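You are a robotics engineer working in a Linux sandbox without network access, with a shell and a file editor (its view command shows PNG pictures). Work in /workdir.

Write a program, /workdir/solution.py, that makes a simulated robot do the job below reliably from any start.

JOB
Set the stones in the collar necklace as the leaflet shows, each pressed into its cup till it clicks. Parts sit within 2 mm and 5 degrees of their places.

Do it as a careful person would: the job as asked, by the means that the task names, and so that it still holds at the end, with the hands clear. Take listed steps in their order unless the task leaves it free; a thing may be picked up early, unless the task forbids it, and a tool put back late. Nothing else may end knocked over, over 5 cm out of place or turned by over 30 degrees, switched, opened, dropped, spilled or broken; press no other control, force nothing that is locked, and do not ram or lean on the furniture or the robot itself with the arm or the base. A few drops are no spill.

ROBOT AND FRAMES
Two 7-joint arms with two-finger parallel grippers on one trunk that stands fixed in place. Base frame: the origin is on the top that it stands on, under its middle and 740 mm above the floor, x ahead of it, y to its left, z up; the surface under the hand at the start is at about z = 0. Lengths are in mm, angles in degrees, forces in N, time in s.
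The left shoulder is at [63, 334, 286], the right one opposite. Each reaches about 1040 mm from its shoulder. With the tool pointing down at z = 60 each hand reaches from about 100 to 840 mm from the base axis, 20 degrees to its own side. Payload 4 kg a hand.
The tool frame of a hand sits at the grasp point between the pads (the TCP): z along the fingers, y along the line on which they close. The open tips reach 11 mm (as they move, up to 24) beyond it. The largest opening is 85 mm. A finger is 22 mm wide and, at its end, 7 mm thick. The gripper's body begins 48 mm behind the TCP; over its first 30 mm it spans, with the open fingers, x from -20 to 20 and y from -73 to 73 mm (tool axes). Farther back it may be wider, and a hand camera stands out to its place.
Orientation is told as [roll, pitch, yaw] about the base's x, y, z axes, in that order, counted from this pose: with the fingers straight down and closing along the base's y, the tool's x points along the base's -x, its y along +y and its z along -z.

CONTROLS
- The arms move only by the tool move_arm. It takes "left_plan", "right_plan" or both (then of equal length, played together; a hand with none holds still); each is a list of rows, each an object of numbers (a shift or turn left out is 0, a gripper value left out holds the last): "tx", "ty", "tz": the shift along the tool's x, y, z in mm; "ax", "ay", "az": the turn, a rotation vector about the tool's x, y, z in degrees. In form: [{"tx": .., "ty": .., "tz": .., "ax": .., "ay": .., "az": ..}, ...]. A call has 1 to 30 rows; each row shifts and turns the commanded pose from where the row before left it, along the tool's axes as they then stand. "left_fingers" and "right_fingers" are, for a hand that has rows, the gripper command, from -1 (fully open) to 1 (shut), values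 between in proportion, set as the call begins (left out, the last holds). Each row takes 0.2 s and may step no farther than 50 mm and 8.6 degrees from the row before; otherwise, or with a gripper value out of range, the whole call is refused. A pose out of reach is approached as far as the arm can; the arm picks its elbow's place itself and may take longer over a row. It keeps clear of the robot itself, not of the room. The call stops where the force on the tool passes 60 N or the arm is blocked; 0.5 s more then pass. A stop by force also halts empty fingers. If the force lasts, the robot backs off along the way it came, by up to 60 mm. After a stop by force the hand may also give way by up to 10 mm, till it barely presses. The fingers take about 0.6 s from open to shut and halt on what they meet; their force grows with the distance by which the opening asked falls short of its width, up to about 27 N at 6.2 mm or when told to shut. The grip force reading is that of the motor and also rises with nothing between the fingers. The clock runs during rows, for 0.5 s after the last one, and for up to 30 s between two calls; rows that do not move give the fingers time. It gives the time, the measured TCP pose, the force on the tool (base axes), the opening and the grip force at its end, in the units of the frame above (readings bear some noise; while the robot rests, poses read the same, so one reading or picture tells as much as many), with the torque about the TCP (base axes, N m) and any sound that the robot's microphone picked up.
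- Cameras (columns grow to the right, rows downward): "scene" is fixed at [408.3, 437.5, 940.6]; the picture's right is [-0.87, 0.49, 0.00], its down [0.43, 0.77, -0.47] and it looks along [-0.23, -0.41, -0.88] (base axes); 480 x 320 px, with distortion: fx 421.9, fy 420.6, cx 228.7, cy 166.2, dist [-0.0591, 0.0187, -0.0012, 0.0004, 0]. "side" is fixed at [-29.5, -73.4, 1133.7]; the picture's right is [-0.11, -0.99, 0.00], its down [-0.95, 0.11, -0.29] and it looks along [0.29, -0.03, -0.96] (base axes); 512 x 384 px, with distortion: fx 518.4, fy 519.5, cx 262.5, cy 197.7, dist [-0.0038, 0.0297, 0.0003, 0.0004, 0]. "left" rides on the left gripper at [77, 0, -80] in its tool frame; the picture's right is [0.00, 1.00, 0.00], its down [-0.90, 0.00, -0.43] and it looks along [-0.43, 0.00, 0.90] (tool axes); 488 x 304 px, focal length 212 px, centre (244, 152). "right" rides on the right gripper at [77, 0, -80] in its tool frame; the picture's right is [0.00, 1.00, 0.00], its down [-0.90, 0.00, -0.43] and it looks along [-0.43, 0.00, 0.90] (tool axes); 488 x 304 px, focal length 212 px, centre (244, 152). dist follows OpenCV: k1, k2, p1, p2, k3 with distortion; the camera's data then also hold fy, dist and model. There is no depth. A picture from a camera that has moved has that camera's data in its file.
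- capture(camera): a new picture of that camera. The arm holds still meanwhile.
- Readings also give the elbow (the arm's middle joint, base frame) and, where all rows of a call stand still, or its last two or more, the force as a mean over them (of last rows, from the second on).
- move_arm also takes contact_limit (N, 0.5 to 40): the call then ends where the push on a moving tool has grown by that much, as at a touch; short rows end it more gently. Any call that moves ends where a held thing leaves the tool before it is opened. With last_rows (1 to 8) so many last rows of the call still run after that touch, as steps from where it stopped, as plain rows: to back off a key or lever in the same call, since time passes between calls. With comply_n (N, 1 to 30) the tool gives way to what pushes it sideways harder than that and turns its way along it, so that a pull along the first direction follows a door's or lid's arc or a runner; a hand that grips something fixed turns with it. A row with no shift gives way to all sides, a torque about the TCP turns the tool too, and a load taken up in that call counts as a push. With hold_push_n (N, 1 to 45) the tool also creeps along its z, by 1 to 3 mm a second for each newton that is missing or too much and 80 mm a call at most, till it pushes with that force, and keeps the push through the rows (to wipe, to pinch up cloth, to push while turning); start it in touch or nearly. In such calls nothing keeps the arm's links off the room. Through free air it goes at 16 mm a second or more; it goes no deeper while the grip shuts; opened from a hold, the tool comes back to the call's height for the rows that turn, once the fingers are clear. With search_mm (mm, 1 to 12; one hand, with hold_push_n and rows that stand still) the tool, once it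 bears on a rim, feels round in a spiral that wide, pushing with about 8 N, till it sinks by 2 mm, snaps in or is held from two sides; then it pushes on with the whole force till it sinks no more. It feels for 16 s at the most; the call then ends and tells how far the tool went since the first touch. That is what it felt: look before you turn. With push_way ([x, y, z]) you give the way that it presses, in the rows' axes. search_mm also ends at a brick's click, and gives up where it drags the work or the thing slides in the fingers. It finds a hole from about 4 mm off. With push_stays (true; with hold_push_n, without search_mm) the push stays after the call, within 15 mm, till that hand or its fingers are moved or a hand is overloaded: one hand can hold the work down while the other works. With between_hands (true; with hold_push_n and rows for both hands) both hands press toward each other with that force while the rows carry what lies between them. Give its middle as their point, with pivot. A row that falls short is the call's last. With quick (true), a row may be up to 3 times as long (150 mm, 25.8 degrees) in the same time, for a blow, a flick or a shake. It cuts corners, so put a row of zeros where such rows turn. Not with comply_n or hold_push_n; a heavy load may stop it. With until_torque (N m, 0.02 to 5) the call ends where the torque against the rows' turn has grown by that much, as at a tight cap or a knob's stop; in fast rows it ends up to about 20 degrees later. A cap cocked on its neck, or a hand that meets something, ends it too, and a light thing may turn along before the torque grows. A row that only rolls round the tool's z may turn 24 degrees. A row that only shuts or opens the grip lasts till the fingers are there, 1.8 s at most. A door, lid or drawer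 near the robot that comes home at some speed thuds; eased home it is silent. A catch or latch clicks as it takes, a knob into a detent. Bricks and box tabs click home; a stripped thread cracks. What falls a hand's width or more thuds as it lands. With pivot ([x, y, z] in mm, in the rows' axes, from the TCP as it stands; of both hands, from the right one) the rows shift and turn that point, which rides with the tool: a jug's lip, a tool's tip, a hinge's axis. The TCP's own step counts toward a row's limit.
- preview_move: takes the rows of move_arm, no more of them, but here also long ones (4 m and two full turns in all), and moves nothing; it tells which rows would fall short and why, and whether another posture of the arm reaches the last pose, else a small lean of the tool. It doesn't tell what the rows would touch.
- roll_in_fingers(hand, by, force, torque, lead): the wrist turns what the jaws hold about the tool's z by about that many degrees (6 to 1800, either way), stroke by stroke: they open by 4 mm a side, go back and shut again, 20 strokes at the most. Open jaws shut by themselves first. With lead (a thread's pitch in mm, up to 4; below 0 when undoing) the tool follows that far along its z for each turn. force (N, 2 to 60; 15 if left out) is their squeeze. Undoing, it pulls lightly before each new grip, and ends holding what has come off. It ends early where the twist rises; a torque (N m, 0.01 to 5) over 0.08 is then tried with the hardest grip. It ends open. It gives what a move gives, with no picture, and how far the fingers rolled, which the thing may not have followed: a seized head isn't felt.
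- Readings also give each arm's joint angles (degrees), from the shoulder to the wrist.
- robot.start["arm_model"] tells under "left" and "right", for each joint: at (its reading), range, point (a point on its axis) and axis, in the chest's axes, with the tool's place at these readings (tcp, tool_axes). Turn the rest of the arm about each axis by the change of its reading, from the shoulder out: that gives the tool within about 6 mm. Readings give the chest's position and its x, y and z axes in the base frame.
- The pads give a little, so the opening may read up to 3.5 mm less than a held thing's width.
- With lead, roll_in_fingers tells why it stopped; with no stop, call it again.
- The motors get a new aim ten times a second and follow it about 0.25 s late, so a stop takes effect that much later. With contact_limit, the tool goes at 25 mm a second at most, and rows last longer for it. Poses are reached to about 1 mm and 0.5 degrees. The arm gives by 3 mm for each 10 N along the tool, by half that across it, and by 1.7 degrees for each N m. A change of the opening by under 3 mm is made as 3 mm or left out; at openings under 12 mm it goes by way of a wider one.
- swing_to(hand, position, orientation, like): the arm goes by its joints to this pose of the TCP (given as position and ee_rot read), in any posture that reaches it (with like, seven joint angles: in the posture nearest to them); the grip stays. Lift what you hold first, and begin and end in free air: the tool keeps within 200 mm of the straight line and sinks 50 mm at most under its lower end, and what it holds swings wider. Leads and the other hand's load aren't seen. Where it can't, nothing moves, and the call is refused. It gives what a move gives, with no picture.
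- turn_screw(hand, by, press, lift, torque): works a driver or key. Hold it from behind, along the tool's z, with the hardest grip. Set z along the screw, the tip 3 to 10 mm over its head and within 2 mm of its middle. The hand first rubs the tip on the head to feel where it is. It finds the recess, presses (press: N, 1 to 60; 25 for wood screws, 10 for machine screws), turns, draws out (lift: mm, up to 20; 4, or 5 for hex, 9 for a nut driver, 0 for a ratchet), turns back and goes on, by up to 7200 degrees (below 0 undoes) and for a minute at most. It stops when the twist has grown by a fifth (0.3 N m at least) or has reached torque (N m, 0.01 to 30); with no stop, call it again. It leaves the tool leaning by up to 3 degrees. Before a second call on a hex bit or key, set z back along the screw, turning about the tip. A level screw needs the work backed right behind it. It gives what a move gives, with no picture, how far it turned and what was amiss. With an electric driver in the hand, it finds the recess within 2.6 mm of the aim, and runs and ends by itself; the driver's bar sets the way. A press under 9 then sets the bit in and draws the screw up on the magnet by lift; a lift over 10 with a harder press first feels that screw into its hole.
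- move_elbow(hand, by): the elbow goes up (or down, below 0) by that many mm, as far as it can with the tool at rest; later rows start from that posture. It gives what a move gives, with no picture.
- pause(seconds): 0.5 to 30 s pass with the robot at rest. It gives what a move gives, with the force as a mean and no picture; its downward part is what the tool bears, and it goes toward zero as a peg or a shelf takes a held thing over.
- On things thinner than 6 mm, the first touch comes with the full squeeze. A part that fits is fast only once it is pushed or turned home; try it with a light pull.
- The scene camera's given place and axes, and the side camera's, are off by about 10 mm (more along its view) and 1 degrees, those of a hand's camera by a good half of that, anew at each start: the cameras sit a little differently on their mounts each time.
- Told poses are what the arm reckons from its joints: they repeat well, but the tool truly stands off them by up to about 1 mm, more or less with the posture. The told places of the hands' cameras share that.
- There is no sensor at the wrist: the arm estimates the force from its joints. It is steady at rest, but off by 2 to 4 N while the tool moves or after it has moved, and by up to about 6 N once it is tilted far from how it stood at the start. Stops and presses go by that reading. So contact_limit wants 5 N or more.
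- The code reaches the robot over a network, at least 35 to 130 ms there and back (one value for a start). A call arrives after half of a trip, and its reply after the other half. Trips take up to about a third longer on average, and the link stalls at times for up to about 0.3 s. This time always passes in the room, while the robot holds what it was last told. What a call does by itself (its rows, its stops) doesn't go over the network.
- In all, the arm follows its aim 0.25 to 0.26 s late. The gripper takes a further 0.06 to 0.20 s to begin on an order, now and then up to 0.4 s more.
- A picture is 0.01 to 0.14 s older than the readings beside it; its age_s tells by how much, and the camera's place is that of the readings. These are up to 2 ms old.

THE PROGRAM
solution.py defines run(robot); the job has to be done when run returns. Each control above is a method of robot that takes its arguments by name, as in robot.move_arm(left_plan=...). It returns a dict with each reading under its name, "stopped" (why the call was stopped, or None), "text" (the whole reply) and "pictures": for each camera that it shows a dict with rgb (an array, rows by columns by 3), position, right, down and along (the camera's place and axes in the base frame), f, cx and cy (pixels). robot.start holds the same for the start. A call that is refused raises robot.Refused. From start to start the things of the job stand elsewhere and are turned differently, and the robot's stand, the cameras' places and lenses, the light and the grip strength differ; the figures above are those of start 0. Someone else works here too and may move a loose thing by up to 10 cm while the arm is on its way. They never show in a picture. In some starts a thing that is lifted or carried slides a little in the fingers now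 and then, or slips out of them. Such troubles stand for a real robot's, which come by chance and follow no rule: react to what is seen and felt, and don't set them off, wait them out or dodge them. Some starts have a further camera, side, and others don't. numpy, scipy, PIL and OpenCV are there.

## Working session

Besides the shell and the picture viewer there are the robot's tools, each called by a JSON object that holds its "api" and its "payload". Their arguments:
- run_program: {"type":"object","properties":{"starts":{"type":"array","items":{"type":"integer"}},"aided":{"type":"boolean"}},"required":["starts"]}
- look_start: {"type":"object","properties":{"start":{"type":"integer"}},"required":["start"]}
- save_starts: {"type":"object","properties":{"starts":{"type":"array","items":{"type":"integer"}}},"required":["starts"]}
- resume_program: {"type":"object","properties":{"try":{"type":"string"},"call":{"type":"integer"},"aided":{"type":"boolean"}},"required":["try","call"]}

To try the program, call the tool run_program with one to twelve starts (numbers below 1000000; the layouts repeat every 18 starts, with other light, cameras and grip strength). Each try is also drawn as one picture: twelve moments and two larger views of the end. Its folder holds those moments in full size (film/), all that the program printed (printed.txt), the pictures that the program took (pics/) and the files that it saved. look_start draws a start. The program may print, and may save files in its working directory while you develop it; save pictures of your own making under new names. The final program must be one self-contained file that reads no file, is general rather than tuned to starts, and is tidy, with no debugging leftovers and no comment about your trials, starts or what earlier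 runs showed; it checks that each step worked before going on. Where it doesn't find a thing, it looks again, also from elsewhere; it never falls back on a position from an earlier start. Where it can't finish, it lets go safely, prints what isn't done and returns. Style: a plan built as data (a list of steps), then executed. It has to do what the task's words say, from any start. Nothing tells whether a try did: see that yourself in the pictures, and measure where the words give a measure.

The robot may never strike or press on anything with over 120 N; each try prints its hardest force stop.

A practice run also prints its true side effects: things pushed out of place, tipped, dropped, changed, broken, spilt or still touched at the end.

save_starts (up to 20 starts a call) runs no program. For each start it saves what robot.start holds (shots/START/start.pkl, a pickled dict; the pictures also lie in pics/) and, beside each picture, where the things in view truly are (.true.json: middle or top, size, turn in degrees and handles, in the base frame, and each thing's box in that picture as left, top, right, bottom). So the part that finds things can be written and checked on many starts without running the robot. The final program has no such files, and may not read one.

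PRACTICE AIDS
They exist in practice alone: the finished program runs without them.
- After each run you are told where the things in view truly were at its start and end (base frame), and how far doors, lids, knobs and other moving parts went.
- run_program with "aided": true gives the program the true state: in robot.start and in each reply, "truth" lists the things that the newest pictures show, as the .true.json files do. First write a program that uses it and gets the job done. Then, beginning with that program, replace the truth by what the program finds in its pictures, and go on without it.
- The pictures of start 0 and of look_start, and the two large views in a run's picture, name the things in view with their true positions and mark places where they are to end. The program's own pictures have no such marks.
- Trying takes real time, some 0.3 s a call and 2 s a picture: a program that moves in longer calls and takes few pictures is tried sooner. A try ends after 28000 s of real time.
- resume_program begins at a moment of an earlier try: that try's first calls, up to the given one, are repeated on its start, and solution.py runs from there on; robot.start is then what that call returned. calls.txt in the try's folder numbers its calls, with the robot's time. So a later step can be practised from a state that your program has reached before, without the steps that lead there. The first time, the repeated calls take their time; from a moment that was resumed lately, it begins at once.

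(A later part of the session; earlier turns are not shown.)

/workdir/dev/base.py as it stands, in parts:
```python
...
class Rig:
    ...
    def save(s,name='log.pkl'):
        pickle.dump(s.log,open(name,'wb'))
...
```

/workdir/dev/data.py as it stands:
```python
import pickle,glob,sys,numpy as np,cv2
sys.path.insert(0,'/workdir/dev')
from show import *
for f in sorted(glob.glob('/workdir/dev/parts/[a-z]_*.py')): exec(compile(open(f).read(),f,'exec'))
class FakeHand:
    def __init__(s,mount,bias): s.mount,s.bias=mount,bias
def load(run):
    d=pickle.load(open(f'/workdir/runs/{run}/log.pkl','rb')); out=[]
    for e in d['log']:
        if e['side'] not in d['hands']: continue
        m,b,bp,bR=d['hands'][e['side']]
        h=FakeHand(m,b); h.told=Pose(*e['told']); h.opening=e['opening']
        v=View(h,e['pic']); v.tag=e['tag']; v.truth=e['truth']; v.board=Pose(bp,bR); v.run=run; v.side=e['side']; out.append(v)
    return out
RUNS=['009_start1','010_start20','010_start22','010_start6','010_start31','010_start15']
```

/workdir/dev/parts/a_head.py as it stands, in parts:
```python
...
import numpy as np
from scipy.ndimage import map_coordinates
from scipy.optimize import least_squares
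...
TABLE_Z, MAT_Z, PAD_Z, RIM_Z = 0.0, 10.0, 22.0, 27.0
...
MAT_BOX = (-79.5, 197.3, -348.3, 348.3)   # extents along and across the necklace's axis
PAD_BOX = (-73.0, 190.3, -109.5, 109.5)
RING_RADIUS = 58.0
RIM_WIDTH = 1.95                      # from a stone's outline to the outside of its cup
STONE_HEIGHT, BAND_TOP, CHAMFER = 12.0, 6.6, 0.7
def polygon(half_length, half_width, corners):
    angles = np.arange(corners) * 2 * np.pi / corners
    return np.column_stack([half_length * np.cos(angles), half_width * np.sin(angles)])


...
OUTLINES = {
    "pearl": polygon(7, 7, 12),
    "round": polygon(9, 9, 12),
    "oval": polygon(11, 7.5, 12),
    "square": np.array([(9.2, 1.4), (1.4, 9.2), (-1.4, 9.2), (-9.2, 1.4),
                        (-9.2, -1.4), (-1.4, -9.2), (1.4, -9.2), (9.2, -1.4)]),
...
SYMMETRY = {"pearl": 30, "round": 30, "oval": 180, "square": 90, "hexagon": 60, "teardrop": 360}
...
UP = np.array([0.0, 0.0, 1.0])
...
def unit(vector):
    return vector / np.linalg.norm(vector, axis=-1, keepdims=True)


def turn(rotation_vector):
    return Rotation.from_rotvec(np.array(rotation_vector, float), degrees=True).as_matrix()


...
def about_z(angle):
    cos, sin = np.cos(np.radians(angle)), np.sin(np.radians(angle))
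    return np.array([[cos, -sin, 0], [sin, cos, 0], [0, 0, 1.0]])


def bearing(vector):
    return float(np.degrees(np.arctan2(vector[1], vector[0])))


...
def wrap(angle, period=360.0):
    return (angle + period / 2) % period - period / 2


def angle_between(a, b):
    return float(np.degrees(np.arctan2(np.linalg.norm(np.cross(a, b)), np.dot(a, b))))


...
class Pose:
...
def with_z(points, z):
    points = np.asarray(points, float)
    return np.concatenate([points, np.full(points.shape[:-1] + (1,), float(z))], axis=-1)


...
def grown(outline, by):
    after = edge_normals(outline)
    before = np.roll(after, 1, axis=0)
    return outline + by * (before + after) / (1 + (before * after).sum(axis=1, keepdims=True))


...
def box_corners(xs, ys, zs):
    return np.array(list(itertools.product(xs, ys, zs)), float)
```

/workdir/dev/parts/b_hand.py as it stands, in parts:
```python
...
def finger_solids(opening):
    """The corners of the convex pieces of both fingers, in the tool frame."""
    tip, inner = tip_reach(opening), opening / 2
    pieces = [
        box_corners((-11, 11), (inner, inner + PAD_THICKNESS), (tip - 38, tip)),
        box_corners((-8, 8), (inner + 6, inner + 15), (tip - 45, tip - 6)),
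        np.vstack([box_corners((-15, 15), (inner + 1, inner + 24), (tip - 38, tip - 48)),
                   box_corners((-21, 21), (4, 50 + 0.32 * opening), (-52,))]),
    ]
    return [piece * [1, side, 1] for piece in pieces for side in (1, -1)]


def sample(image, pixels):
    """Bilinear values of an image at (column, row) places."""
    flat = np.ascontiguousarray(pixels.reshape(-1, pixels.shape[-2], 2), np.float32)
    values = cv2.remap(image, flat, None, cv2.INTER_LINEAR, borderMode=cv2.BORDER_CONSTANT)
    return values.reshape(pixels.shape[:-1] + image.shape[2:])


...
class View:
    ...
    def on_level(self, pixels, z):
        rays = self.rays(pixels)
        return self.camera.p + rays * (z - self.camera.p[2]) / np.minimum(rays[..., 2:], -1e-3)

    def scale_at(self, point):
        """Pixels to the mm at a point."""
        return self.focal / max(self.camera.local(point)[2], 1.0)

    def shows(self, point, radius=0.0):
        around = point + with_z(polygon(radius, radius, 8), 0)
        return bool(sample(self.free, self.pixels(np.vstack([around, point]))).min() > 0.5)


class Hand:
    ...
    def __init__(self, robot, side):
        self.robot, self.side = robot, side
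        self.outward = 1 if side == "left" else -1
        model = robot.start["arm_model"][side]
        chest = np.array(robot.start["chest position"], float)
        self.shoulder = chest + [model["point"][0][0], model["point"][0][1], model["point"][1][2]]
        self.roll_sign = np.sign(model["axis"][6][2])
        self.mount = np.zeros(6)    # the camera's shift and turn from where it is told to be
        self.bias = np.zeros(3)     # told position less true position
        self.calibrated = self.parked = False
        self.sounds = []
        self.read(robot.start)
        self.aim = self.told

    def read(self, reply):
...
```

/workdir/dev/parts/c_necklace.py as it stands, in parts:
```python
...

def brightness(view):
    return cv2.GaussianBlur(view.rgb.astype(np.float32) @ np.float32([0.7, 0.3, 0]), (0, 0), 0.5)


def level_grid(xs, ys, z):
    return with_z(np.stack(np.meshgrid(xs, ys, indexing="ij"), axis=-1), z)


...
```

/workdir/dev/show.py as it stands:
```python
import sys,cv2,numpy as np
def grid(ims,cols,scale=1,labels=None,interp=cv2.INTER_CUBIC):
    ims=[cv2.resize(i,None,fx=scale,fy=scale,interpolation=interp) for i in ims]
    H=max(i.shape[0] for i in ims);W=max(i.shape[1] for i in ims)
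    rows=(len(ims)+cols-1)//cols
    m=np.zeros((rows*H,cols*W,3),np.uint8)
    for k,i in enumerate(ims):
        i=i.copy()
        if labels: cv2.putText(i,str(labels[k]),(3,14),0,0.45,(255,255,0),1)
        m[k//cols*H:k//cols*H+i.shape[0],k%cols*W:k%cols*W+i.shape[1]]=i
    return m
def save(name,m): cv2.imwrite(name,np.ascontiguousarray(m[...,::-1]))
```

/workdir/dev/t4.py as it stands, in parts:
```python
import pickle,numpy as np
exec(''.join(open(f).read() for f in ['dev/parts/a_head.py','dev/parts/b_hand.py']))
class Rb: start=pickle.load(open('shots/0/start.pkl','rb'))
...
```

View /workdir/dev/a.png

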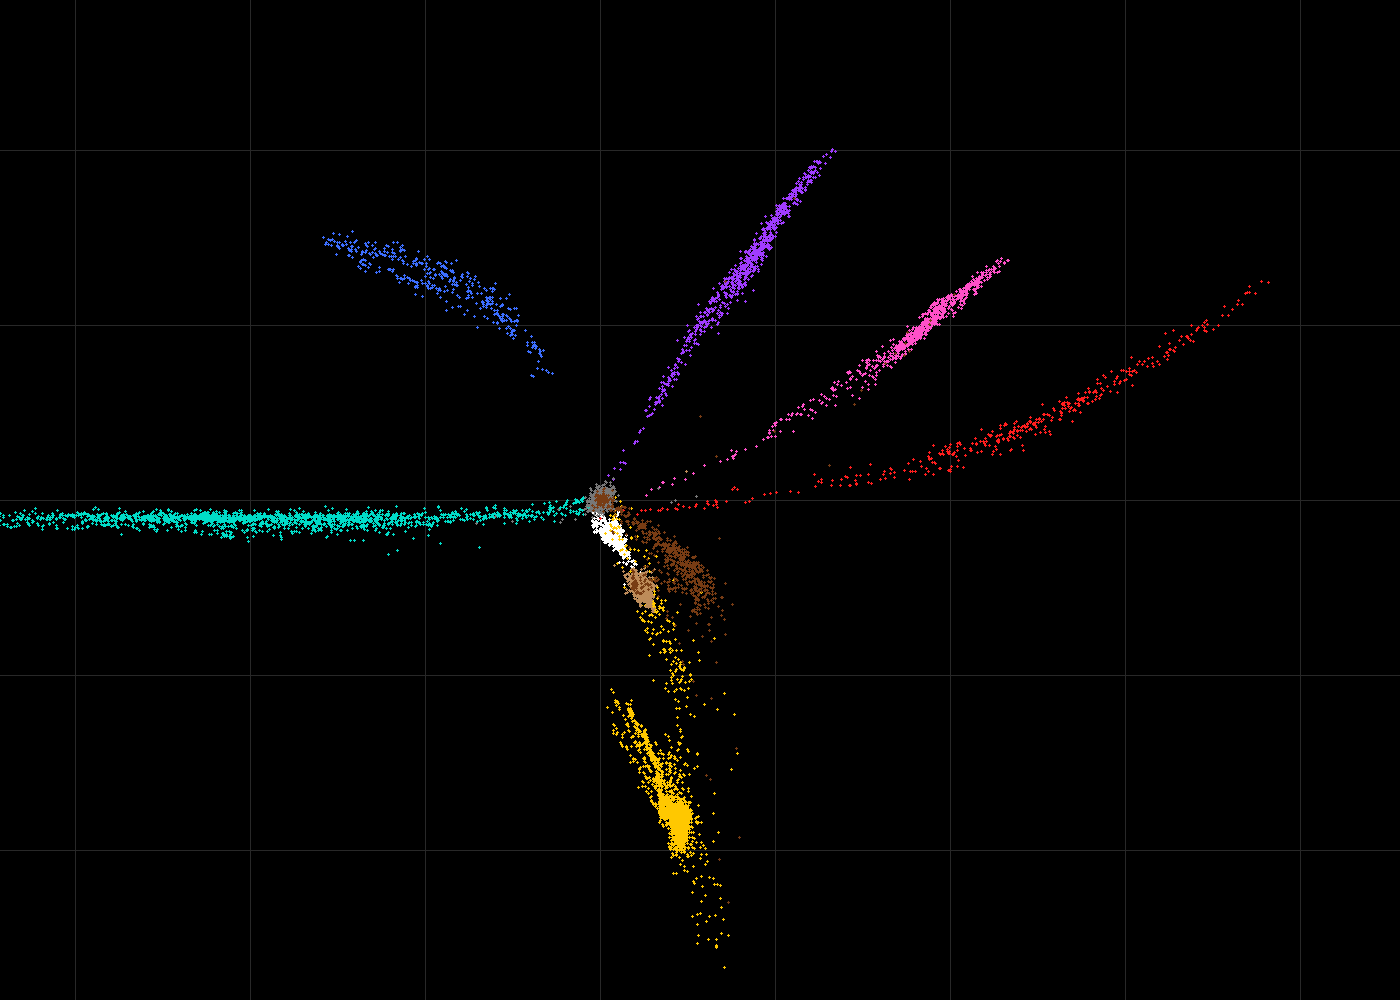

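```bash
cd /workdir; python - <<'E'
s=open('dev/parts/b_hand.py').read()
s=s.replace("""    return [piece * [1, side, 1] for piece in pieces for side in (1, -1)]
""","""    palm = box_corners((-32, 32), (-42, 42), (-52, -70))
    return [piece * [1, side, 1] for piece in pieces for side in (1, -1)] + [palm]
""")
s=s.replace("        self.calibrated = self.parked","        self.white = np.ones(3)     # the colour that this camera gives to the grey mat\n        self.calibrated = self.parked")
open('dev/parts/b_hand.py','w').write(s)
s=open('dev/parts/c_necklace.py').read()
s=s.replace('''def brightness(view):''','''def outside_box(points, box):
    """How far points of the board's frame lie outside a rectangle; below 0 inside it."""
    return np.maximum(np.maximum(box[0] - points[..., 0], points[..., 0] - box[1]),
                      np.maximum(box[2] - points[..., 1], points[..., 1] - box[3]))


def floor_under(board, points):
    local = board.local(points)
    return np.select([outside_box(local, PAD_BOX) < 0, outside_box(local, MAT_BOX) < 0], [PAD_Z, MAT_Z], TABLE_Z)


def mat_colour(views, board):
    grid = level_grid(np.arange(-60, 180, 6), np.r_[-330:-130:6, 130:330:6], MAT_Z)
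    seen = [(view, view.pixels(board(grid))) for view in views]
    colour = np.median(np.vstack([sample(view.rgb, pixels)[sample(view.free, pixels) > 0.99]
                                  for view, pixels in seen]), axis=0)
    return colour / colour[1]


def brightness(view):''')
open('dev/parts/c_necklace.py','w').write(s)
s=open('dev/data.py').read()
s=s.replace("    return out\n","""    for side in d['hands']:
        vs=[v for v in out if v.side==side]; w=mat_colour([v for v in vs if v.tag=='cal'],vs[0].board)
        for v in vs: v.hand.white=w
    return out
""")
open('dev/data.py','w').write(s)
E
cat > dev/parts/d_stones.py <<'E'
# ------------------------------------------------------------------------------------------------
# Seeing the stones
# ------------------------------------------------------------------------------------------------

# Rings of a stone's crown as (scale of the outline, height above the underside).
CUT_CROWN = [(0.97, BAND_TOP), (0.85, 9.3), (0.5, STONE_HEIGHT)]
DOMED_CROWN = [(0.97, BAND_TOP), (0.9, 8.7), (0.68, 10.6), (0.3, STONE_HEIGHT)]
MIDDLE = np.array([0.0, 0.0, 5.2])      # a stone's centre of mass

# Weights of red, green and blue that make a gem stand out from mat, wood and gold, and its hue.
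GEM_COLOURS = {
    "teardrop": ((0.9, -1.32, 0.42), 9), "round": ((0.9, -1.32, 0.42), 28),
    "square": ((0.9, -1.32, 0.42), 58), "hexagon": ((-0.6, -0.2, 0.8), 125),
    "oval": ((-0.9, 1.32, -0.42), 183),
}
DIRECTIONS = polygon(1, 1, 36)


class Shape:
    """A kind of stone as a convex body: origin in its underside, z toward the gem."""

    def __init__(self, kind):
        outline = OUTLINES[kind]
        crown = DOMED_CROWN if kind == "pearl" else CUT_CROWN
        rings = [with_z(grown(outline, -CHAMFER), 0), with_z(outline, CHAMFER), with_z(outline, BAND_TOP)]
        rings += [with_z(outline * scale, z) for scale, z in crown]
        self.corners = np.vstack(rings)
        self.radius = np.linalg.norm(self.corners - MIDDLE, axis=1).max()
        index = np.arange(len(self.corners)).reshape(len(rings), -1)
        after = np.roll(index, -1, axis=1)
        faces = [(index[0, ::-1], "gold"), (index[-1], "gem")]
        for ring in (0, 1, *range(3, len(rings) - 1)):
            quads = np.column_stack([index[ring], after[ring], after[ring + 1], index[ring + 1]])
            faces += [(quad, "gold" if ring < 2 else "gem") for quad in quads]
        loops = [self.corners[face] for face, _ in faces]
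        areas = np.array([np.cross(loop, np.roll(loop, -1, axis=0)).sum(axis=0) / 2 for loop in loops])
        self.normals, self.areas = unit(areas), np.linalg.norm(areas, axis=1)
        self.gold = np.array([part == "gold" for _, part in faces])
        self.touches = np.zeros((len(faces), len(self.corners)), np.float32)
        self.rests = {}     # the orientations in which it can lie on a level surface
        for row, (face, _), loop, normal in zip(self.touches, faces, loops, self.normals):
            row[face] = 1
            inward = np.cross(normal, unit(np.roll(loop, -1, axis=0) - loop))
            if ((MIDDLE - loop) * inward).sum(axis=1).min() > -0.3:
                tilt = angle_between(normal, -UP)
                rest = turn([0, tilt, 0]) @ about_z(-bearing(normal))
                self.rests[round(tilt), round(bearing(normal)) % SYMMETRY[kind]] = rest


SHAPES = {kind: Shape(kind) for kind in OUTLINES}


@dataclass(eq=False)
class Stone:
    kind: str               # None while only its gold has been seen
    middle: np.ndarray
    pose: Pose = None       # known once it has been measured from close by
    failures: int = 0


def balanced(view):
    return cv2.GaussianBlur((view.rgb / view.hand.white).astype(np.float32), (0, 0), 0.6)


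def chroma(colours):
    logs = np.log(np.maximum(colours, 0) + 4)
    return logs[..., 0] - logs[..., 1], logs[..., 2] - logs[..., 1]


def gem_signal(colours, kind):
    if kind != "pearl":
        return colours @ np.float32(GEM_COLOURS[kind][0])
    red, blue = chroma(colours)
    pale = np.clip((blue + 0.22) / 0.09, 0, 1) * np.clip((0.25 - np.maximum(abs(red), blue)) / 0.1, 0, 1)
    return colours[..., 1] * pale


def is_gold(colours):
    red, blue = chroma(colours)
    return (blue < -0.5) & (red > -0.1) & (red < -0.6 * blue)


def disc(size):
    return cv2.getStructuringElement(cv2.MORPH_ELLIPSE, (size, size))


def blobs(mask):
    count, labels = cv2.connectedComponents(mask.astype(np.uint8), connectivity=4)
    for label, box in enumerate(find_objects(labels), 1):
        rows, columns = np.nonzero(labels[box] == label)
        yield rows + box[0].start, columns + box[1].start


def in_reach(board, point):
    """Whether a loose stone can lie there: on the table before the leaflet, off the robot's feet."""
    return (-40 < point[0] < board.p[0] - MAT_BOX[0] + 5 and -560 < point[1] < 400
            and all(np.hypot(*(point[:2] - place)) > radius for place, radius in ROBOT_FEET))


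def on_floor(view, board, pixel):
    """The middle of a stone that is seen at this pixel."""
    for level in (PAD_Z, MAT_Z, TABLE_Z):
        point = view.on_level(pixel, level + 6)
        if floor_under(board, point) >= level:
            return point


def spot_stones(view, board):
    """All that looks like a stone in a picture; of gold on the pad the cups can't be told apart."""
    colours = balanced(view)
    red, blue = chroma(colours)
    white = gem_signal(colours, "pearl")
    around = cv2.morphologyEx(white, cv2.MORPH_OPEN, disc(41))
    coloured = (np.hypot(red, blue) > 0.3) & (blue > -0.17 - 0.05 * red) & (colours.max(axis=2) > 25)
    masks = [("gem", coloured, 25), ("pearl", white > np.maximum(1.6 * around + 10, 70), 45),
             (None, is_gold(colours), 70)]
    stones = []
    for look, mask, least in masks:
        for rows, columns in blobs(mask & (view.free > 0.5)):
            if len(rows) < 12:
                continue
            pixels = np.column_stack([columns, rows]).astype(float)
            middle = on_floor(view, board, pixels.mean(axis=0))
            distance = np.linalg.norm(middle - view.camera.p)
            rays = unit(view.rays(pixels))
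            area = ((rays @ view.camera.R[:, 2]) ** 3).sum() * (distance / view.focal) ** 2
            spread = np.linalg.eigvalsh(np.cov(rays.T * distance)) ** 0.5
            if (not (least < area < 520 and spread[1] > 1.3 and spread[2] < 9 and distance < 420)
                    or not in_reach(board, middle) or (look is None and middle[2] > PAD_Z)
                    or any(np.linalg.norm(stone.middle - middle) < 12 for stone in stones)):
                continue
            kind = look
            if look == "gem":
                strong = np.argsort(np.hypot(red, blue)[rows, columns])[len(rows) // 2:]
                hue = bearing([np.median(part[rows, columns][strong]) for part in (red, blue)])
                kind = min(GEM_COLOURS, key=lambda name: abs(wrap(GEM_COLOURS[name][1] - hue)))
            stones.append(Stone(kind, middle))
    return stones


class Sighting:
    """The outlines of a stone's gem, of its gold and of the whole, across the line of sight.

    An outline is kept as its extent in each of the DIRECTIONS, in mm at the stone's distance.
    """
    CELL, HALF = 0.25, 24.0

    def __init__(self, view, middle, kind, with_gold=True, reach=18.0):
        sight = unit(middle - view.camera.p)
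        right = unit(np.cross(view.camera.R[:, 1], sight))
        self.eye = Pose(view.camera.p, np.column_stack([right, np.cross(sight, right), sight]))
        self.distance = np.linalg.norm(middle - view.camera.p)
        steps = np.arange(-self.HALF, self.HALF, self.CELL)
        grid = level_grid(steps, steps, self.distance)
        pixels = view.pixels(self.eye(grid))
        colours = sample(balanced(view), pixels)
        offset = np.linalg.norm(grid[..., :2], axis=-1)
        free = (sample(view.free, pixels) > 0.5) & (offset < reach)
        gem = np.zeros_like(free)
        if kind is not None:
            signal = gem_signal(colours, kind) * free
            strong = np.percentile(signal[offset < 8], 80)
            if strong > (60 if kind == "pearl" else 12):
                gem = self.nearest(signal > strong * (0.64 if kind == "pearl" else 0.42), offset)
        gold = is_gold(colours) & free & with_gold
        whole = self.nearest(cv2.morphologyEx((gem | gold).astype(np.uint8), cv2.MORPH_CLOSE, disc(7)), offset)
        gem, gold = gem & whole, gold & whole & ~gem
        self.area = whole.sum() * self.CELL ** 2
        self.gold_share = gold.sum() / max(gold.sum() + gem.sum(), 1) if with_gold else None
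        parts = {"gem": gem}
        if with_gold:
            parts = {"whole": whole, **(parts if self.gold_share < 0.75 else {}),
                     **({"gold": gold} if self.gold_share > 0.35 else {})}
        clear = cv2.erode(free.astype(np.uint8), disc(5))
        self.outlines = {}
        for part, mask in parts.items():
            if mask.sum() * self.CELL ** 2 > 20:
                extents = grid[mask][:, :2] @ DIRECTIONS.T
                self.outlines[part] = (extents.max(axis=0), clear[mask][extents.argmax(axis=0)].astype(float))
        if self.outlines:
            self.middle = self.eye(grid[whole].mean(axis=0))
        self.debug = colours, gem, gold

    @staticmethod
    def nearest(mask, offset):
        """The blob that has most of itself near the middle, without thin strands."""
        mask = cv2.morphologyEx(mask.astype(np.uint8), cv2.MORPH_OPEN, disc(7))
        count, labels = cv2.connectedComponents(mask)
        if count < 2:
            return mask > 0
        return labels == 1 + np.bincount(labels.ravel(), np.exp(-(offset.ravel() / 8) ** 2))[1:].argmax()

    def at_height(self, z):
        sight = self.middle - self.eye.p
        return self.eye.p + sight * (z - self.eye.p[2]) / sight[2]

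    def misses(self, shape, rotations, places, centred=False):
        """By how much the stone in each of these poses would miss what was seen, in mm."""
        corners = self.eye.local(shape.corners @ rotations.transpose(0, 2, 1) + places[:, None])
        extents = (corners[..., :2] / corners[..., 2:] * self.distance) @ DIRECTIONS.T
        to_eye = np.einsum("hij,hi->hj", rotations, unit(self.eye.p - places - rotations @ MIDDLE))
        facing = np.maximum(to_eye @ shape.normals.T, 0)
        result = []
        for part, (seen, weights) in self.outlines.items():
            faces = {"whole": True, "gem": ~shape.gold, "gold": shape.gold}[part]
            shown = (facing * faces) @ shape.touches > 0
            result.append(seen - np.where(shown[..., None], extents, -10.0).max(axis=1))
        weights = np.concatenate([weights for _, weights in self.outlines.values()])
        result = np.hstack(result) * weights
        if centred:
            shifts = np.tile(DIRECTIONS, (len(self.outlines), 1)) * weights[:, None]
            result -= result @ shifts @ np.linalg.pinv(shifts)
        result = result.reshape(len(places), len(self.outlines), -1)
        weights = weights.reshape(len(self.outlines), -1)
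        swelling = np.clip(result.sum(axis=2) / (weights.sum(axis=1) + 2), -0.5, 0.5)     # by blur
        result = (result - swelling[..., None] * weights).reshape(len(places), -1)
        if self.gold_share is None:
            return result
        share = (facing * shape.gold) @ shape.areas / (facing @ shape.areas) - self.gold_share
        return np.hstack([result, np.tile(10 * (share - np.clip(share, -0.1, 0.1))[:, None], 6)])


def misfit(misses):
    """A mean of the misses that a few bad places don't spoil."""
    return np.mean(np.sqrt(misses ** 2 + 0.01) - 0.1, axis=-1)


def refine(sightings, shape, pose_of, count, prior=0.0):
    """Vary pose_of(values) from zeros till it matches the sightings; the pose and its misfit."""
    def misses(values):
        poses = [pose_of(row) for row in np.atleast_2d(values)]
        rotations, places = np.array([pose.R for pose in poses]), np.array([pose.p for pose in poses])
        return np.hstack([sighting.misses(shape, rotations, places) for sighting in sightings])

    values, nudges = np.zeros(count), np.vstack([np.zeros(count), np.eye(count), -np.eye(count)]) * 0.25
    stiffness = np.broadcast_to(prior, count) ** 2
    for _ in range(12):
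        tried = misses(values + nudges)
        slopes = (tried[1:count + 1] - tried[count + 1:]) / 0.5
        weighted = slopes / np.sqrt(1 + (tried[0] / 0.2) ** 2)
        step = np.linalg.solve(weighted @ slopes.T + np.diag(stiffness + 0.05),
                               weighted @ tried[0] + stiffness * values)
        values -= np.clip(step, -2, 2)
        if abs(step).max() < 0.02:
            break
    return pose_of(values), float(misfit(misses(values))[0])


def standing_on(shape, rotation, middle, level):
    lowest = (shape.corners @ rotation[2]).min()
    return Pose(with_z((middle - rotation @ MIDDLE)[:2], level - lowest), rotation)


def fit_stone(sightings, kind, board, leaning=False):
    """The pose in which a stone of this kind best matches the sightings, and its misfit."""
    shape, latest = SHAPES[kind], sightings[-1]
    rests = list(shape.rests.values())
    if leaning:
        rests = [turn([0, tilt, 0]) @ about_z(spin) for tilt in (25, 50, 75, 110, 150)
                 for spin in range(0, SYMMETRY[kind], 30)]
    rotations = np.array([about_z(yaw) @ rest for rest in rests for yaw in range(0, 360, 15)])
    places = latest.middle - rotations @ MIDDLE
    rough = sum(misfit(sighting.misses(shape, rotations, places, centred=True)) for sighting in sightings)
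    rough = rough.reshape(len(rests), -1)
    chosen = [rotations[rest * rough.shape[1] + rough[rest].argmin()] for rest in rough.min(axis=1).argsort()[:3]]
    near = latest.middle + with_z(polygon(14, 14, 8), 0)
    results = []
    for rotation, level in itertools.product(chosen, set(floor_under(board, near))):
        start = latest.at_height(level + 6)

        def pose_of(values):
            spin = turn(np.r_[values[3:], 0] * 5) @ about_z(values[2] * 5) if leaning else about_z(values[2] * 5)
            return standing_on(shape, spin @ rotation, start + [*values[:2], 0], level)

        pose, cost = refine(sightings, shape, pose_of, 5 if leaning else 3)
        corners = pose(shape.corners * [0.8, 0.8, 1])
        sunk = (floor_under(board, corners) - corners[:, 2]).max()
        borne = floor_under(board, pose(MIDDLE) + with_z(polygon(2, 2, 4), 0)).max() >= level
        results.append((cost + 0.2 * (sunk > 4 or not borne), pose))
    cost, pose = min(results, key=lambda result: result[0])
    return pose, cost


E
sed -i 's/^from scipy.ndimage import map_coordinates/from scipy.ndimage import find_objects/; s/^RING_RADIUS = 58.0/RING_RADIUS = 58.0\nROBOT_FEET = [((0, 0), 50), ((60, 330), 52), ((60, -330), 52)]/' dev/parts/a_head.py
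cat > dev/v5.py <<'E'
from data import *
import time
for k,s in SHAPES.items(): print(k,list(s.rests))
tot=miss=fp=wk=0; errs=[]; ims=[]
for r in RUNS:
    for v in load(r):
        S=spot_stones(v,v.board)
        T=[t for t in v.truth if 'stone' in t['name']]
        used=set()
        for t in T:
            c=np.array(t['centre'],float)
            if not v.shows(c,11) or np.linalg.norm(c-v.camera.p)>380: 
                used|={i for i,s in enumerate(S) if np.linalg.norm(s.middle-c)<14}; continue
            tot+=1
            d=[np.linalg.norm(s.middle-c) for s in S]
            def crop(c,l): 
                ims.append((cv2.getRectSubPix(v.rgb,(48,48),tuple(map(float,v.pixels(c)))),l))
            if not d or min(d)>14: miss+=1; crop(c,'miss '+t['name'][:4]+str(int(np.linalg.norm(c-v.camera.p)))); continue
            i=int(np.argmin(d)); used.add(i); errs.append(d[i])
            if S[i].kind!=(t['name'].split()[0] if t['tilt']<150 else None): wk+=1; crop(c,f"kind {S[i].kind} {t['name'][:4]}")
        for i,s in enumerate(S):
            if i not in used: fp+=1; ims.append((cv2.getRectSubPix(v.rgb,(48,48),tuple(map(float,v.pixels(s.middle)))),f'fp {s.kind} {s.middle[:2].round().astype(int)}'))
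print(tot,miss,fp,wk,np.percentile(errs,[50,90,99]))
ims=ims[:100]
save('a.png',grid([i for i,_ in ims],10,3,[l for _,l in ims]))
E
cd dev; time python v5.py
```

```text
pearl [(0, 0), (180, 0), (90, 15), (103, 15), (128, 15), (151, 15)]
round [(0, 0), (180, 0), (90, 15), (111, 15), (138, 15)]
oval [(0, 0), (180, 90), (90, 21), (90, 80), (90, 100), (90, 159), (114, 21), (108, 80), (108, 100), (114, 159), (143, 21), (134, 80), (134, 100), (143, 159)]
square [(0, 0), (180, 0), (90, 45), (90, 0), (108, 45), (112, 0), (134, 45), (140, 0)]
hexagon [(0, 0), (180, 0), (90, 30), (112, 30), (140, 30)]
teardrop [(0, 0), (180, 0), (90, 15), (90, 45), (90, 120), (90, 240), (90, 315), (90, 345), (110, 120), (110, 240), (136, 120), (136, 240)]
916 25 435 14 [2.53168156 5.18278381 8.34493131]/workdir/dev/parts/d_stones.py:127: RuntimeWarning: invalid value encountered in sqrt
  spread = np.linalg.eigvalsh(np.cov(rays.T * distance)) ** 0.5

real	0m12.745s
user	0m12.181s
sys	0m0.613s
```

View /workdir/dev/a.png

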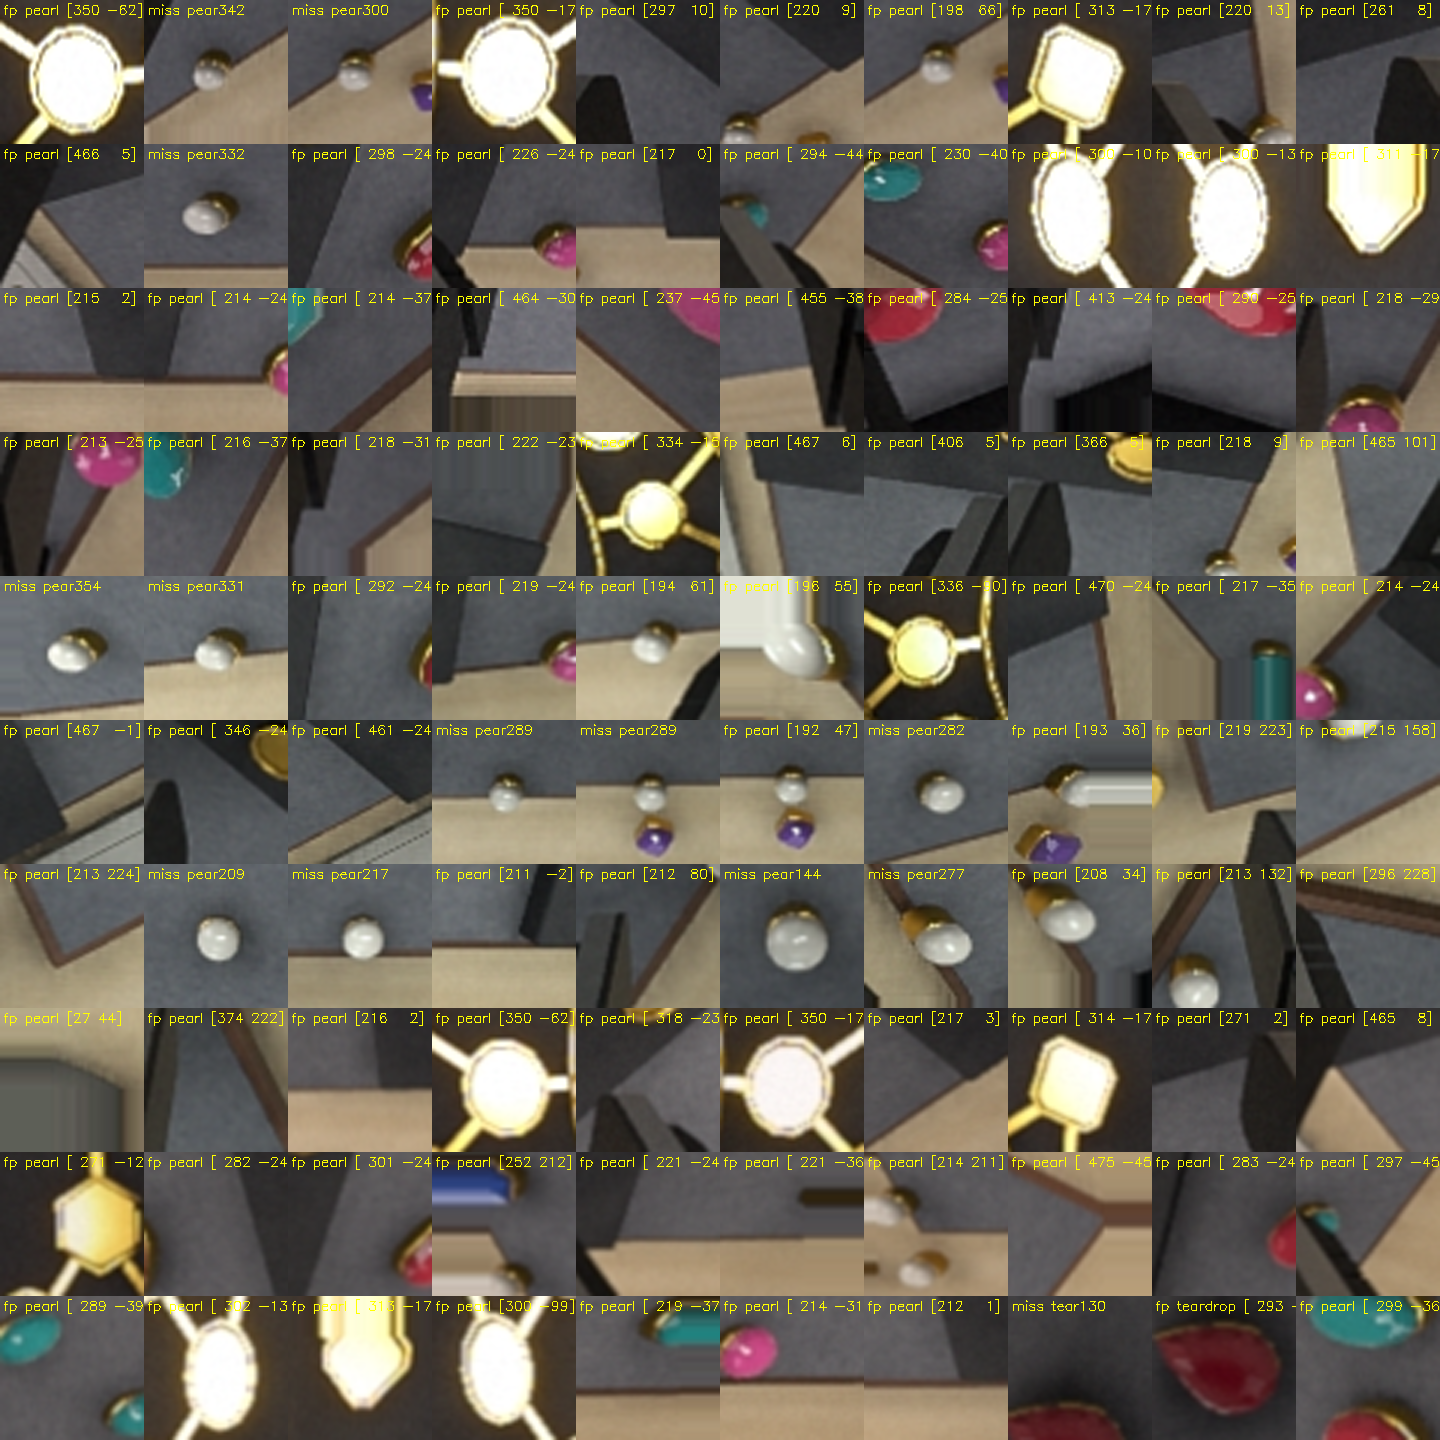

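```bash
cd /workdir; cat > dev/v6.py <<'E'
from data import *
A=[];B=[]
for r in RUNS:
    a=[];b=[]
    for v in load(r):
        g=balanced(v)[...,1]
        def val(P):
            px=v.pixels(v.board(P)[None]); return np.where(sample(v.free,px)>.99,sample(g,px),np.nan)[0]
        vs=np.r_[-330:-130:6,130:330:6]
        q=val(np.c_[np.full(len(vs),215),vs,0*vs])/val(np.c_[np.full(len(vs),186),vs,0*vs+10]); a+=list(q[np.isfinite(q)])
        us=np.r_[-60:180:6]
        for s in (1,-1):
            q=val(np.c_[us,0*us+104*s,0*us+22])/val(np.c_[us,0*us+135*s,0*us+10]); b+=list(q[np.isfinite(q)])
    print(r,np.percentile(a,[10,50,90]),np.percentile(b,[10,50,90]))
E
cd dev; python v6.py
```

```text
009_start1 [1.46508203 1.69465041 2.17107472] [0.46150824 0.52044386 0.57319545]
010_start20 [1.44500742 1.71124572 2.0878397 ] [0.45877296 0.51397514 0.56952811]
010_start22 [1.38415043 1.69383967 2.01021738] [0.44812465 0.50971311 0.57068127]
010_start6 [1.52681756 1.68622988 1.91685368] [0.4670433  0.51762363 0.5724785 ]
010_start31 [1.38190061 1.63461936 2.14320474] [0.4526879  0.50816989 0.56143888]
010_start15 [1.39801234 1.6581949  1.91920521] [0.45150422 0.51077712 0.56495602]
```

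```bash
cd /workdir; python - <<'E'
s=open('dev/parts/d_stones.py').read()
s=s.replace('''def on_floor(view, board, pixel):
    """The middle of a stone that is seen at this pixel."""
    for level in (PAD_Z, MAT_Z, TABLE_Z):
        point = view.on_level(pixel, level + 6)
        if floor_under(board, point) >= level:
            return point
''','''def on_floor(view, board, pixel, height):
    """The middle of a stone of which this pixel shows a point at that height."""
    for level in (PAD_Z, MAT_Z, TABLE_Z):
        point = view.on_level(pixel, level + height)
        if floor_under(board, point + with_z(polygon(3, 3, 8), 0)).max() >= level:
            return with_z(point[:2], level + 6)


def mat_brightness(view, board, colours):
    """How bright the mat would look in each place of the picture, shadows included."""
    rows, columns = np.mgrid[0:colours.shape[0]:4, 0:colours.shape[1]:4]
    floor = floor_under(board, view.on_level(np.dstack([columns, rows]), MAT_Z))
    light = colours[::4, ::4, 1] / np.select([floor == PAD_Z, floor == MAT_Z], [0.51, 1.0], 1.68)
    free = view.free[::4, ::4] > 0.5
    light = median_filter(np.where(free, light, np.median(light[free])), 15)
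    return cv2.resize(light, colours.shape[1::-1])
''')
s=s.replace('''    white = gem_signal(colours, "pearl")
    around = cv2.morphologyEx(white, cv2.MORPH_OPEN, disc(41))
''','''    white = gem_signal(colours, "pearl") > 1.5 * mat_brightness(view, board, colours)
''')
s=s.replace('("pearl", white > np.maximum(1.6 * around + 10, 70), 45),\n             (None','("pearl", white, 45), (None')
s=s.replace("on_floor(view, board, pixels.mean(axis=0))","on_floor(view, board, pixels.mean(axis=0), 8)")
s=s.replace('''            spread = np.linalg.eigvalsh(np.cov(rays.T * distance)) ** 0.5
            if (not (least < area < 520 and spread[1] > 1.3 and spread[2] < 9 and distance < 420)
                    or not in_reach(board, middle) or (look is None and middle[2] > PAD_Z)
''','''            spread = abs(np.linalg.eigvalsh(np.cov(rays.T * distance))) ** 0.5
            glare = look == "pearl" and np.median(view.rgb[rows, columns, 0]) > 245
            if (not (least < area < 520 and spread[1] > 1.3 and spread[2] < 9 and view.covers(middle))
                    or not in_reach(board, middle) or (middle[2] > PAD_Z and (look is None or glare))
''')
open('dev/parts/d_stones.py','w').write(s)
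s=open('dev/parts/b_hand.py').read()
s=s.replace('''    def scale_at(self, point):
        """Pixels to the mm at a point."""
        return self.focal / max(self.camera.local(point)[2], 1.0)

    def shows(self, point, radius=0.0):
        around = point + with_z(polygon(radius, radius, 8), 0)
        return bool(sample(self.free, self.pixels(np.vstack([around, point]))).min() > 0.5)
''','''    def covers(self, point, radius=8.0):
        """Whether the picture shows a place and its surroundings well."""
        around = np.vstack([point + with_z(polygon(radius, radius, 8), 0), point])
        to_camera = self.camera.p - point
        return bool(np.linalg.norm(to_camera) < 380 and angle_between(to_camera, UP) < 52
                    and sample(self.free, self.pixels(around)).min() > 0.5)
''')
open('dev/parts/b_hand.py','w').write(s)
E
sed -i 's/import find_objects/import find_objects, median_filter/' dev/parts/a_head.py
sed -i 's/if not v.shows(c,11) or np.linalg.norm(c-v.camera.p)>380/if not v.covers(c,14) or angle_between(v.camera.p-c,UP)>50/' dev/v5.py
cd dev; time python v5.py | tail -1
```

```text
719 6 25 10 [1.39949654 2.66982629 6.61153754]
real	0m12.150s
user	0m12.301s
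sys	0m0.335s
```

View /workdir/dev/a.png

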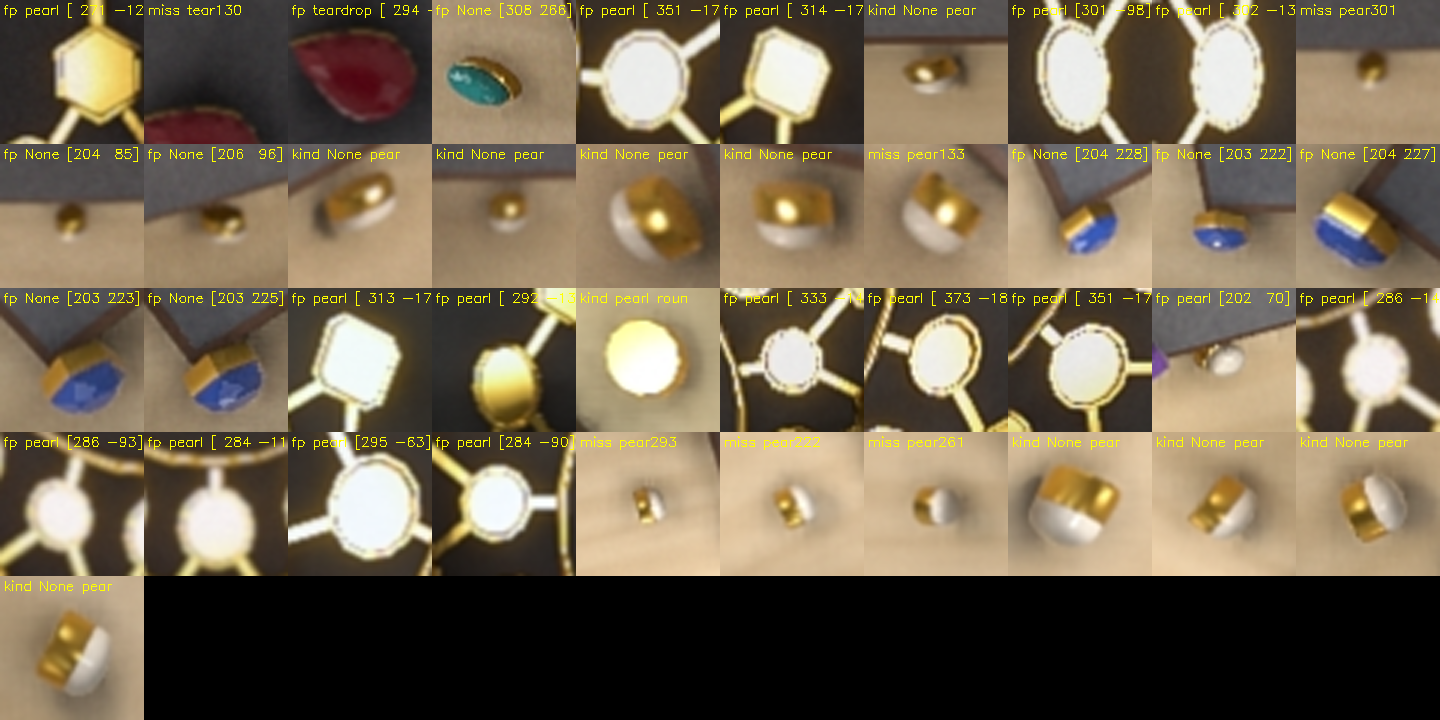

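```bash
cd /workdir; python - <<'E'
s=open('dev/parts/d_stones.py').read()
s=s.replace('("pearl", white, 45), (None, is_gold(colours), 70)','("pearl", white, 35), (None, is_gold(colours), 35)')
s=s.replace('np.median(view.rgb[rows, columns, 0]) > 245','np.percentile(view.rgb[rows, columns, 0], 30) > 215')
s=s.replace("any(np.linalg.norm(stone.middle - middle) < 12 for stone in stones)","any(np.linalg.norm(other - unit(rays.mean(axis=0))) * distance < 13 for other in sights)")
s=s.replace("    stones = []\n    for look","    stones, sights = [], []\n    for look")
s=s.replace("            stones.append(Stone(kind, middle))\n","            stones.append(Stone(kind, middle))\n            sights.append(unit(rays.mean(axis=0)))\n")
open('dev/parts/d_stones.py','w').write(s)
E
cat > dev/vis.py <<'E'
from data import *
def overlay(sg,kind,pose):
    col,gem,gold=sg.debug; im=np.clip(col*1.2,0,255).astype('u1').transpose(1,0,2).copy()
    for m,c in ((gem,(255,0,0)),(gold,(0,0,255))):
        cs,_=cv2.findContours(np.ascontiguousarray(m.T).astype('u1'),cv2.RETR_EXTERNAL,cv2.CHAIN_APPROX_NONE); cv2.drawContours(im,cs,-1,c,1)
    if pose is not None:
        sh=SHAPES[kind]; n=len(OUTLINES[kind]); L=sg.eye.local(pose(sh.corners)); q=((L[:,:2]/L[:,2:]*sg.distance+sg.HALF)/sg.CELL).astype('f4')
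        for part in (q[:3*n],q[3*n:]): cv2.polylines(im,[np.round(cv2.convexHull(part)*16).astype('i4')],True,(0,255,0),1,cv2.LINE_AA,4)
    return im[24:-24,24:-24]
E
cat > dev/v7.py <<'E'
from vis import *
import time
ims=[];lab=[];rows=[];t0=time.time()
for r in RUNS:
    prev=None
    for v in load(r):
        if v.tag[0]!='close': continue
        c=np.array(v.tag[2],float); t=min(v.truth,key=lambda t:np.linalg.norm(t['centre']-c))
        if np.linalg.norm(t['centre']-c)>2: continue
        k=t['name'].split()[0]
        sg=Sighting(v,c+np.random.uniform(-2,2,3),k)
        if not sg.outlines: print('none',r,k); continue
        pose,cost=fit_stone([sg],k,v.board)
        e=pose([0,0,6])-c; ey=wrap(bearing(pose.R[:,0])-t['yaw']+90,SYMMETRY[k])
        d=pose([0,0,6])-prev[1]([0,0,6]) if prev and prev[0]==v.tag else np.full(3,np.nan)
        rows.append((k,t['tilt'],pose.tilt,cost,*e,ey,*d)); prev=(v.tag,pose)
        ims.append(overlay(sg,k,pose)); lab.append(f"{pose.tilt:.0f} c{cost:.2f} y{ey:.0f} {np.linalg.norm(e):.1f}")
print(time.time()-t0,len(rows))
for k in SHAPES:
    a=np.array([r[1:] for r in rows if r[0]==k and r[1]==0])
    print(k,len(a),'wrong state',(a[:,1]>1).sum(),'cost',np.percentile(a[:,2],[50,90,100]).round(2),'err',np.percentile(np.hypot(a[:,3],a[:,4]),[50,90,100]).round(2),'yaw',np.percentile(abs(a[:,6]),[50,90,100]).round(1),'pair',np.nanpercentile(np.hypot(a[:,7],a[:,8]),[50,90,100]).round(2))
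for r in rows:
    if r[1]>0: print(r[0],np.round(r[1:],2))
save('a.png',grid(ims[:80],10,1,lab)); save('b.png',grid(ims[80:],10,1,lab[80:]))
E
cd dev; python v5.py | tail -1; python v7.py
```

```text
719 3 6 13 [1.40417284 2.70010069 6.59393888]
5.4507551193237305 162
pearl 40 wrong state 0 cost [0.35 0.67 0.89] err [1.81 2.39 3.54] yaw [ 7.7 13.6 14.6] pair [1.46 1.64 1.91]
round 20 wrong state 0 cost [0.08 0.27 0.44] err [0.78 1.04 1.27] yaw [3.2 6.1 7.6] pair [0.71 1.01 1.27]
oval 44 wrong state 0 cost [0.19 0.33 0.59] err [1.04 1.64 2.34] yaw [1.1 2.6 3.4] pair [1.   1.48 2.15]
square 20 wrong state 0 cost [0.15 0.45 0.52] err [1.12 1.71 2.32] yaw [0.9 2.  2.4] pair [0.69 0.98 1.05]
hexagon 10 wrong state 0 cost [0.48 0.82 0.86] err [1.75 2.34 2.71] yaw [1.6 4.1 6.7] pair [1.08 1.3  1.44]
teardrop 10 wrong state 0 cost [0.17 0.55 0.58] err [0.84 1.57 1.74] yaw [0.7 2.  2. ] pair [1.17 1.42 1.47]
oval [ 1.80e+02  1.80e+02  5.00e-02 -7.70e-01 -1.10e+00  0.00e+00  2.35e+00
       nan       nan       nan]
oval [ 1.80e+02  1.80e+02  3.00e-02 -9.50e-01 -7.90e-01  0.00e+00 -1.05e+00
 -1.80e-01  3.00e-01  0.00e+00]
oval [180.     0.     0.41   1.3    2.33   0.     1.33   2.25   3.13   0.  ]
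square [ 1.8000e+02  1.3418e+02  1.0000e-01  9.9000e-01  8.0000e-02  8.7000e-01
 -8.4600e+00         nan         nan         nan]
square [ 1.80e+02  1.80e+02  7.00e-02 -9.70e-01 -3.20e-01  0.00e+00  4.90e-01
 -1.96e+00 -4.00e-01 -8.70e-01]
square [ 1.8e+02  1.8e+02  5.0e-02 -8.8e-01 -1.0e-01  0.0e+00 -7.1e-01  1.0e-01
  2.2e-01  0.0e+00]
pearl [90.   90.    0.32  0.46 -1.   -0.24  2.42   nan   nan   nan]
pearl [90.   90.    0.23 -0.1  -0.58 -0.24  0.82 -0.56  0.42  0.  ]
pearl [90.   90.    0.73  1.84 -0.2  -0.24 -5.16  1.94  0.38  0.  ]
hexagon [ 50.    90.     0.78  -0.91   1.59  -1.91 -25.06    nan    nan    nan]
hexagon [ 50.    90.     0.91  -1.05   0.73  -1.91 -23.47  -0.13  -0.86   0.  ]
hexagon [50.    0.    0.96  1.47  2.03 -5.   13.34  2.52  1.3  -3.09]
round [180.   138.41   0.19   0.91  -0.37   1.37  12.13    nan    nan    nan]
pearl [ 1.80e+02  1.80e+02  4.00e-02 -1.12e+00 -1.25e+00  0.00e+00  8.47e+00
       nan       nan       nan]
pearl [ 1.800e+02  1.800e+02  3.000e-02 -8.000e-01 -1.270e+00  0.000e+00
  1.148e+01  3.200e-01 -2.000e-02  0.000e+00]
pearl [ 1.8000e+02  1.5141e+02  6.0000e-02  3.1000e-01 -2.8500e+00  2.4000e-01
  1.0910e+01  1.1100e+00 -1.5800e+00  2.4000e-01]
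pearl [ 9.000e+01  1.027e+02  8.300e-01 -1.410e+00  2.000e-02 -2.700e-01
  2.220e+00        nan        nan        nan]
pearl [ 9.00e+01  9.00e+01  6.90e-01 -1.03e+00 -1.17e+00 -2.40e-01 -7.00e-02
  3.80e-01 -1.19e+00  3.00e-02]
```

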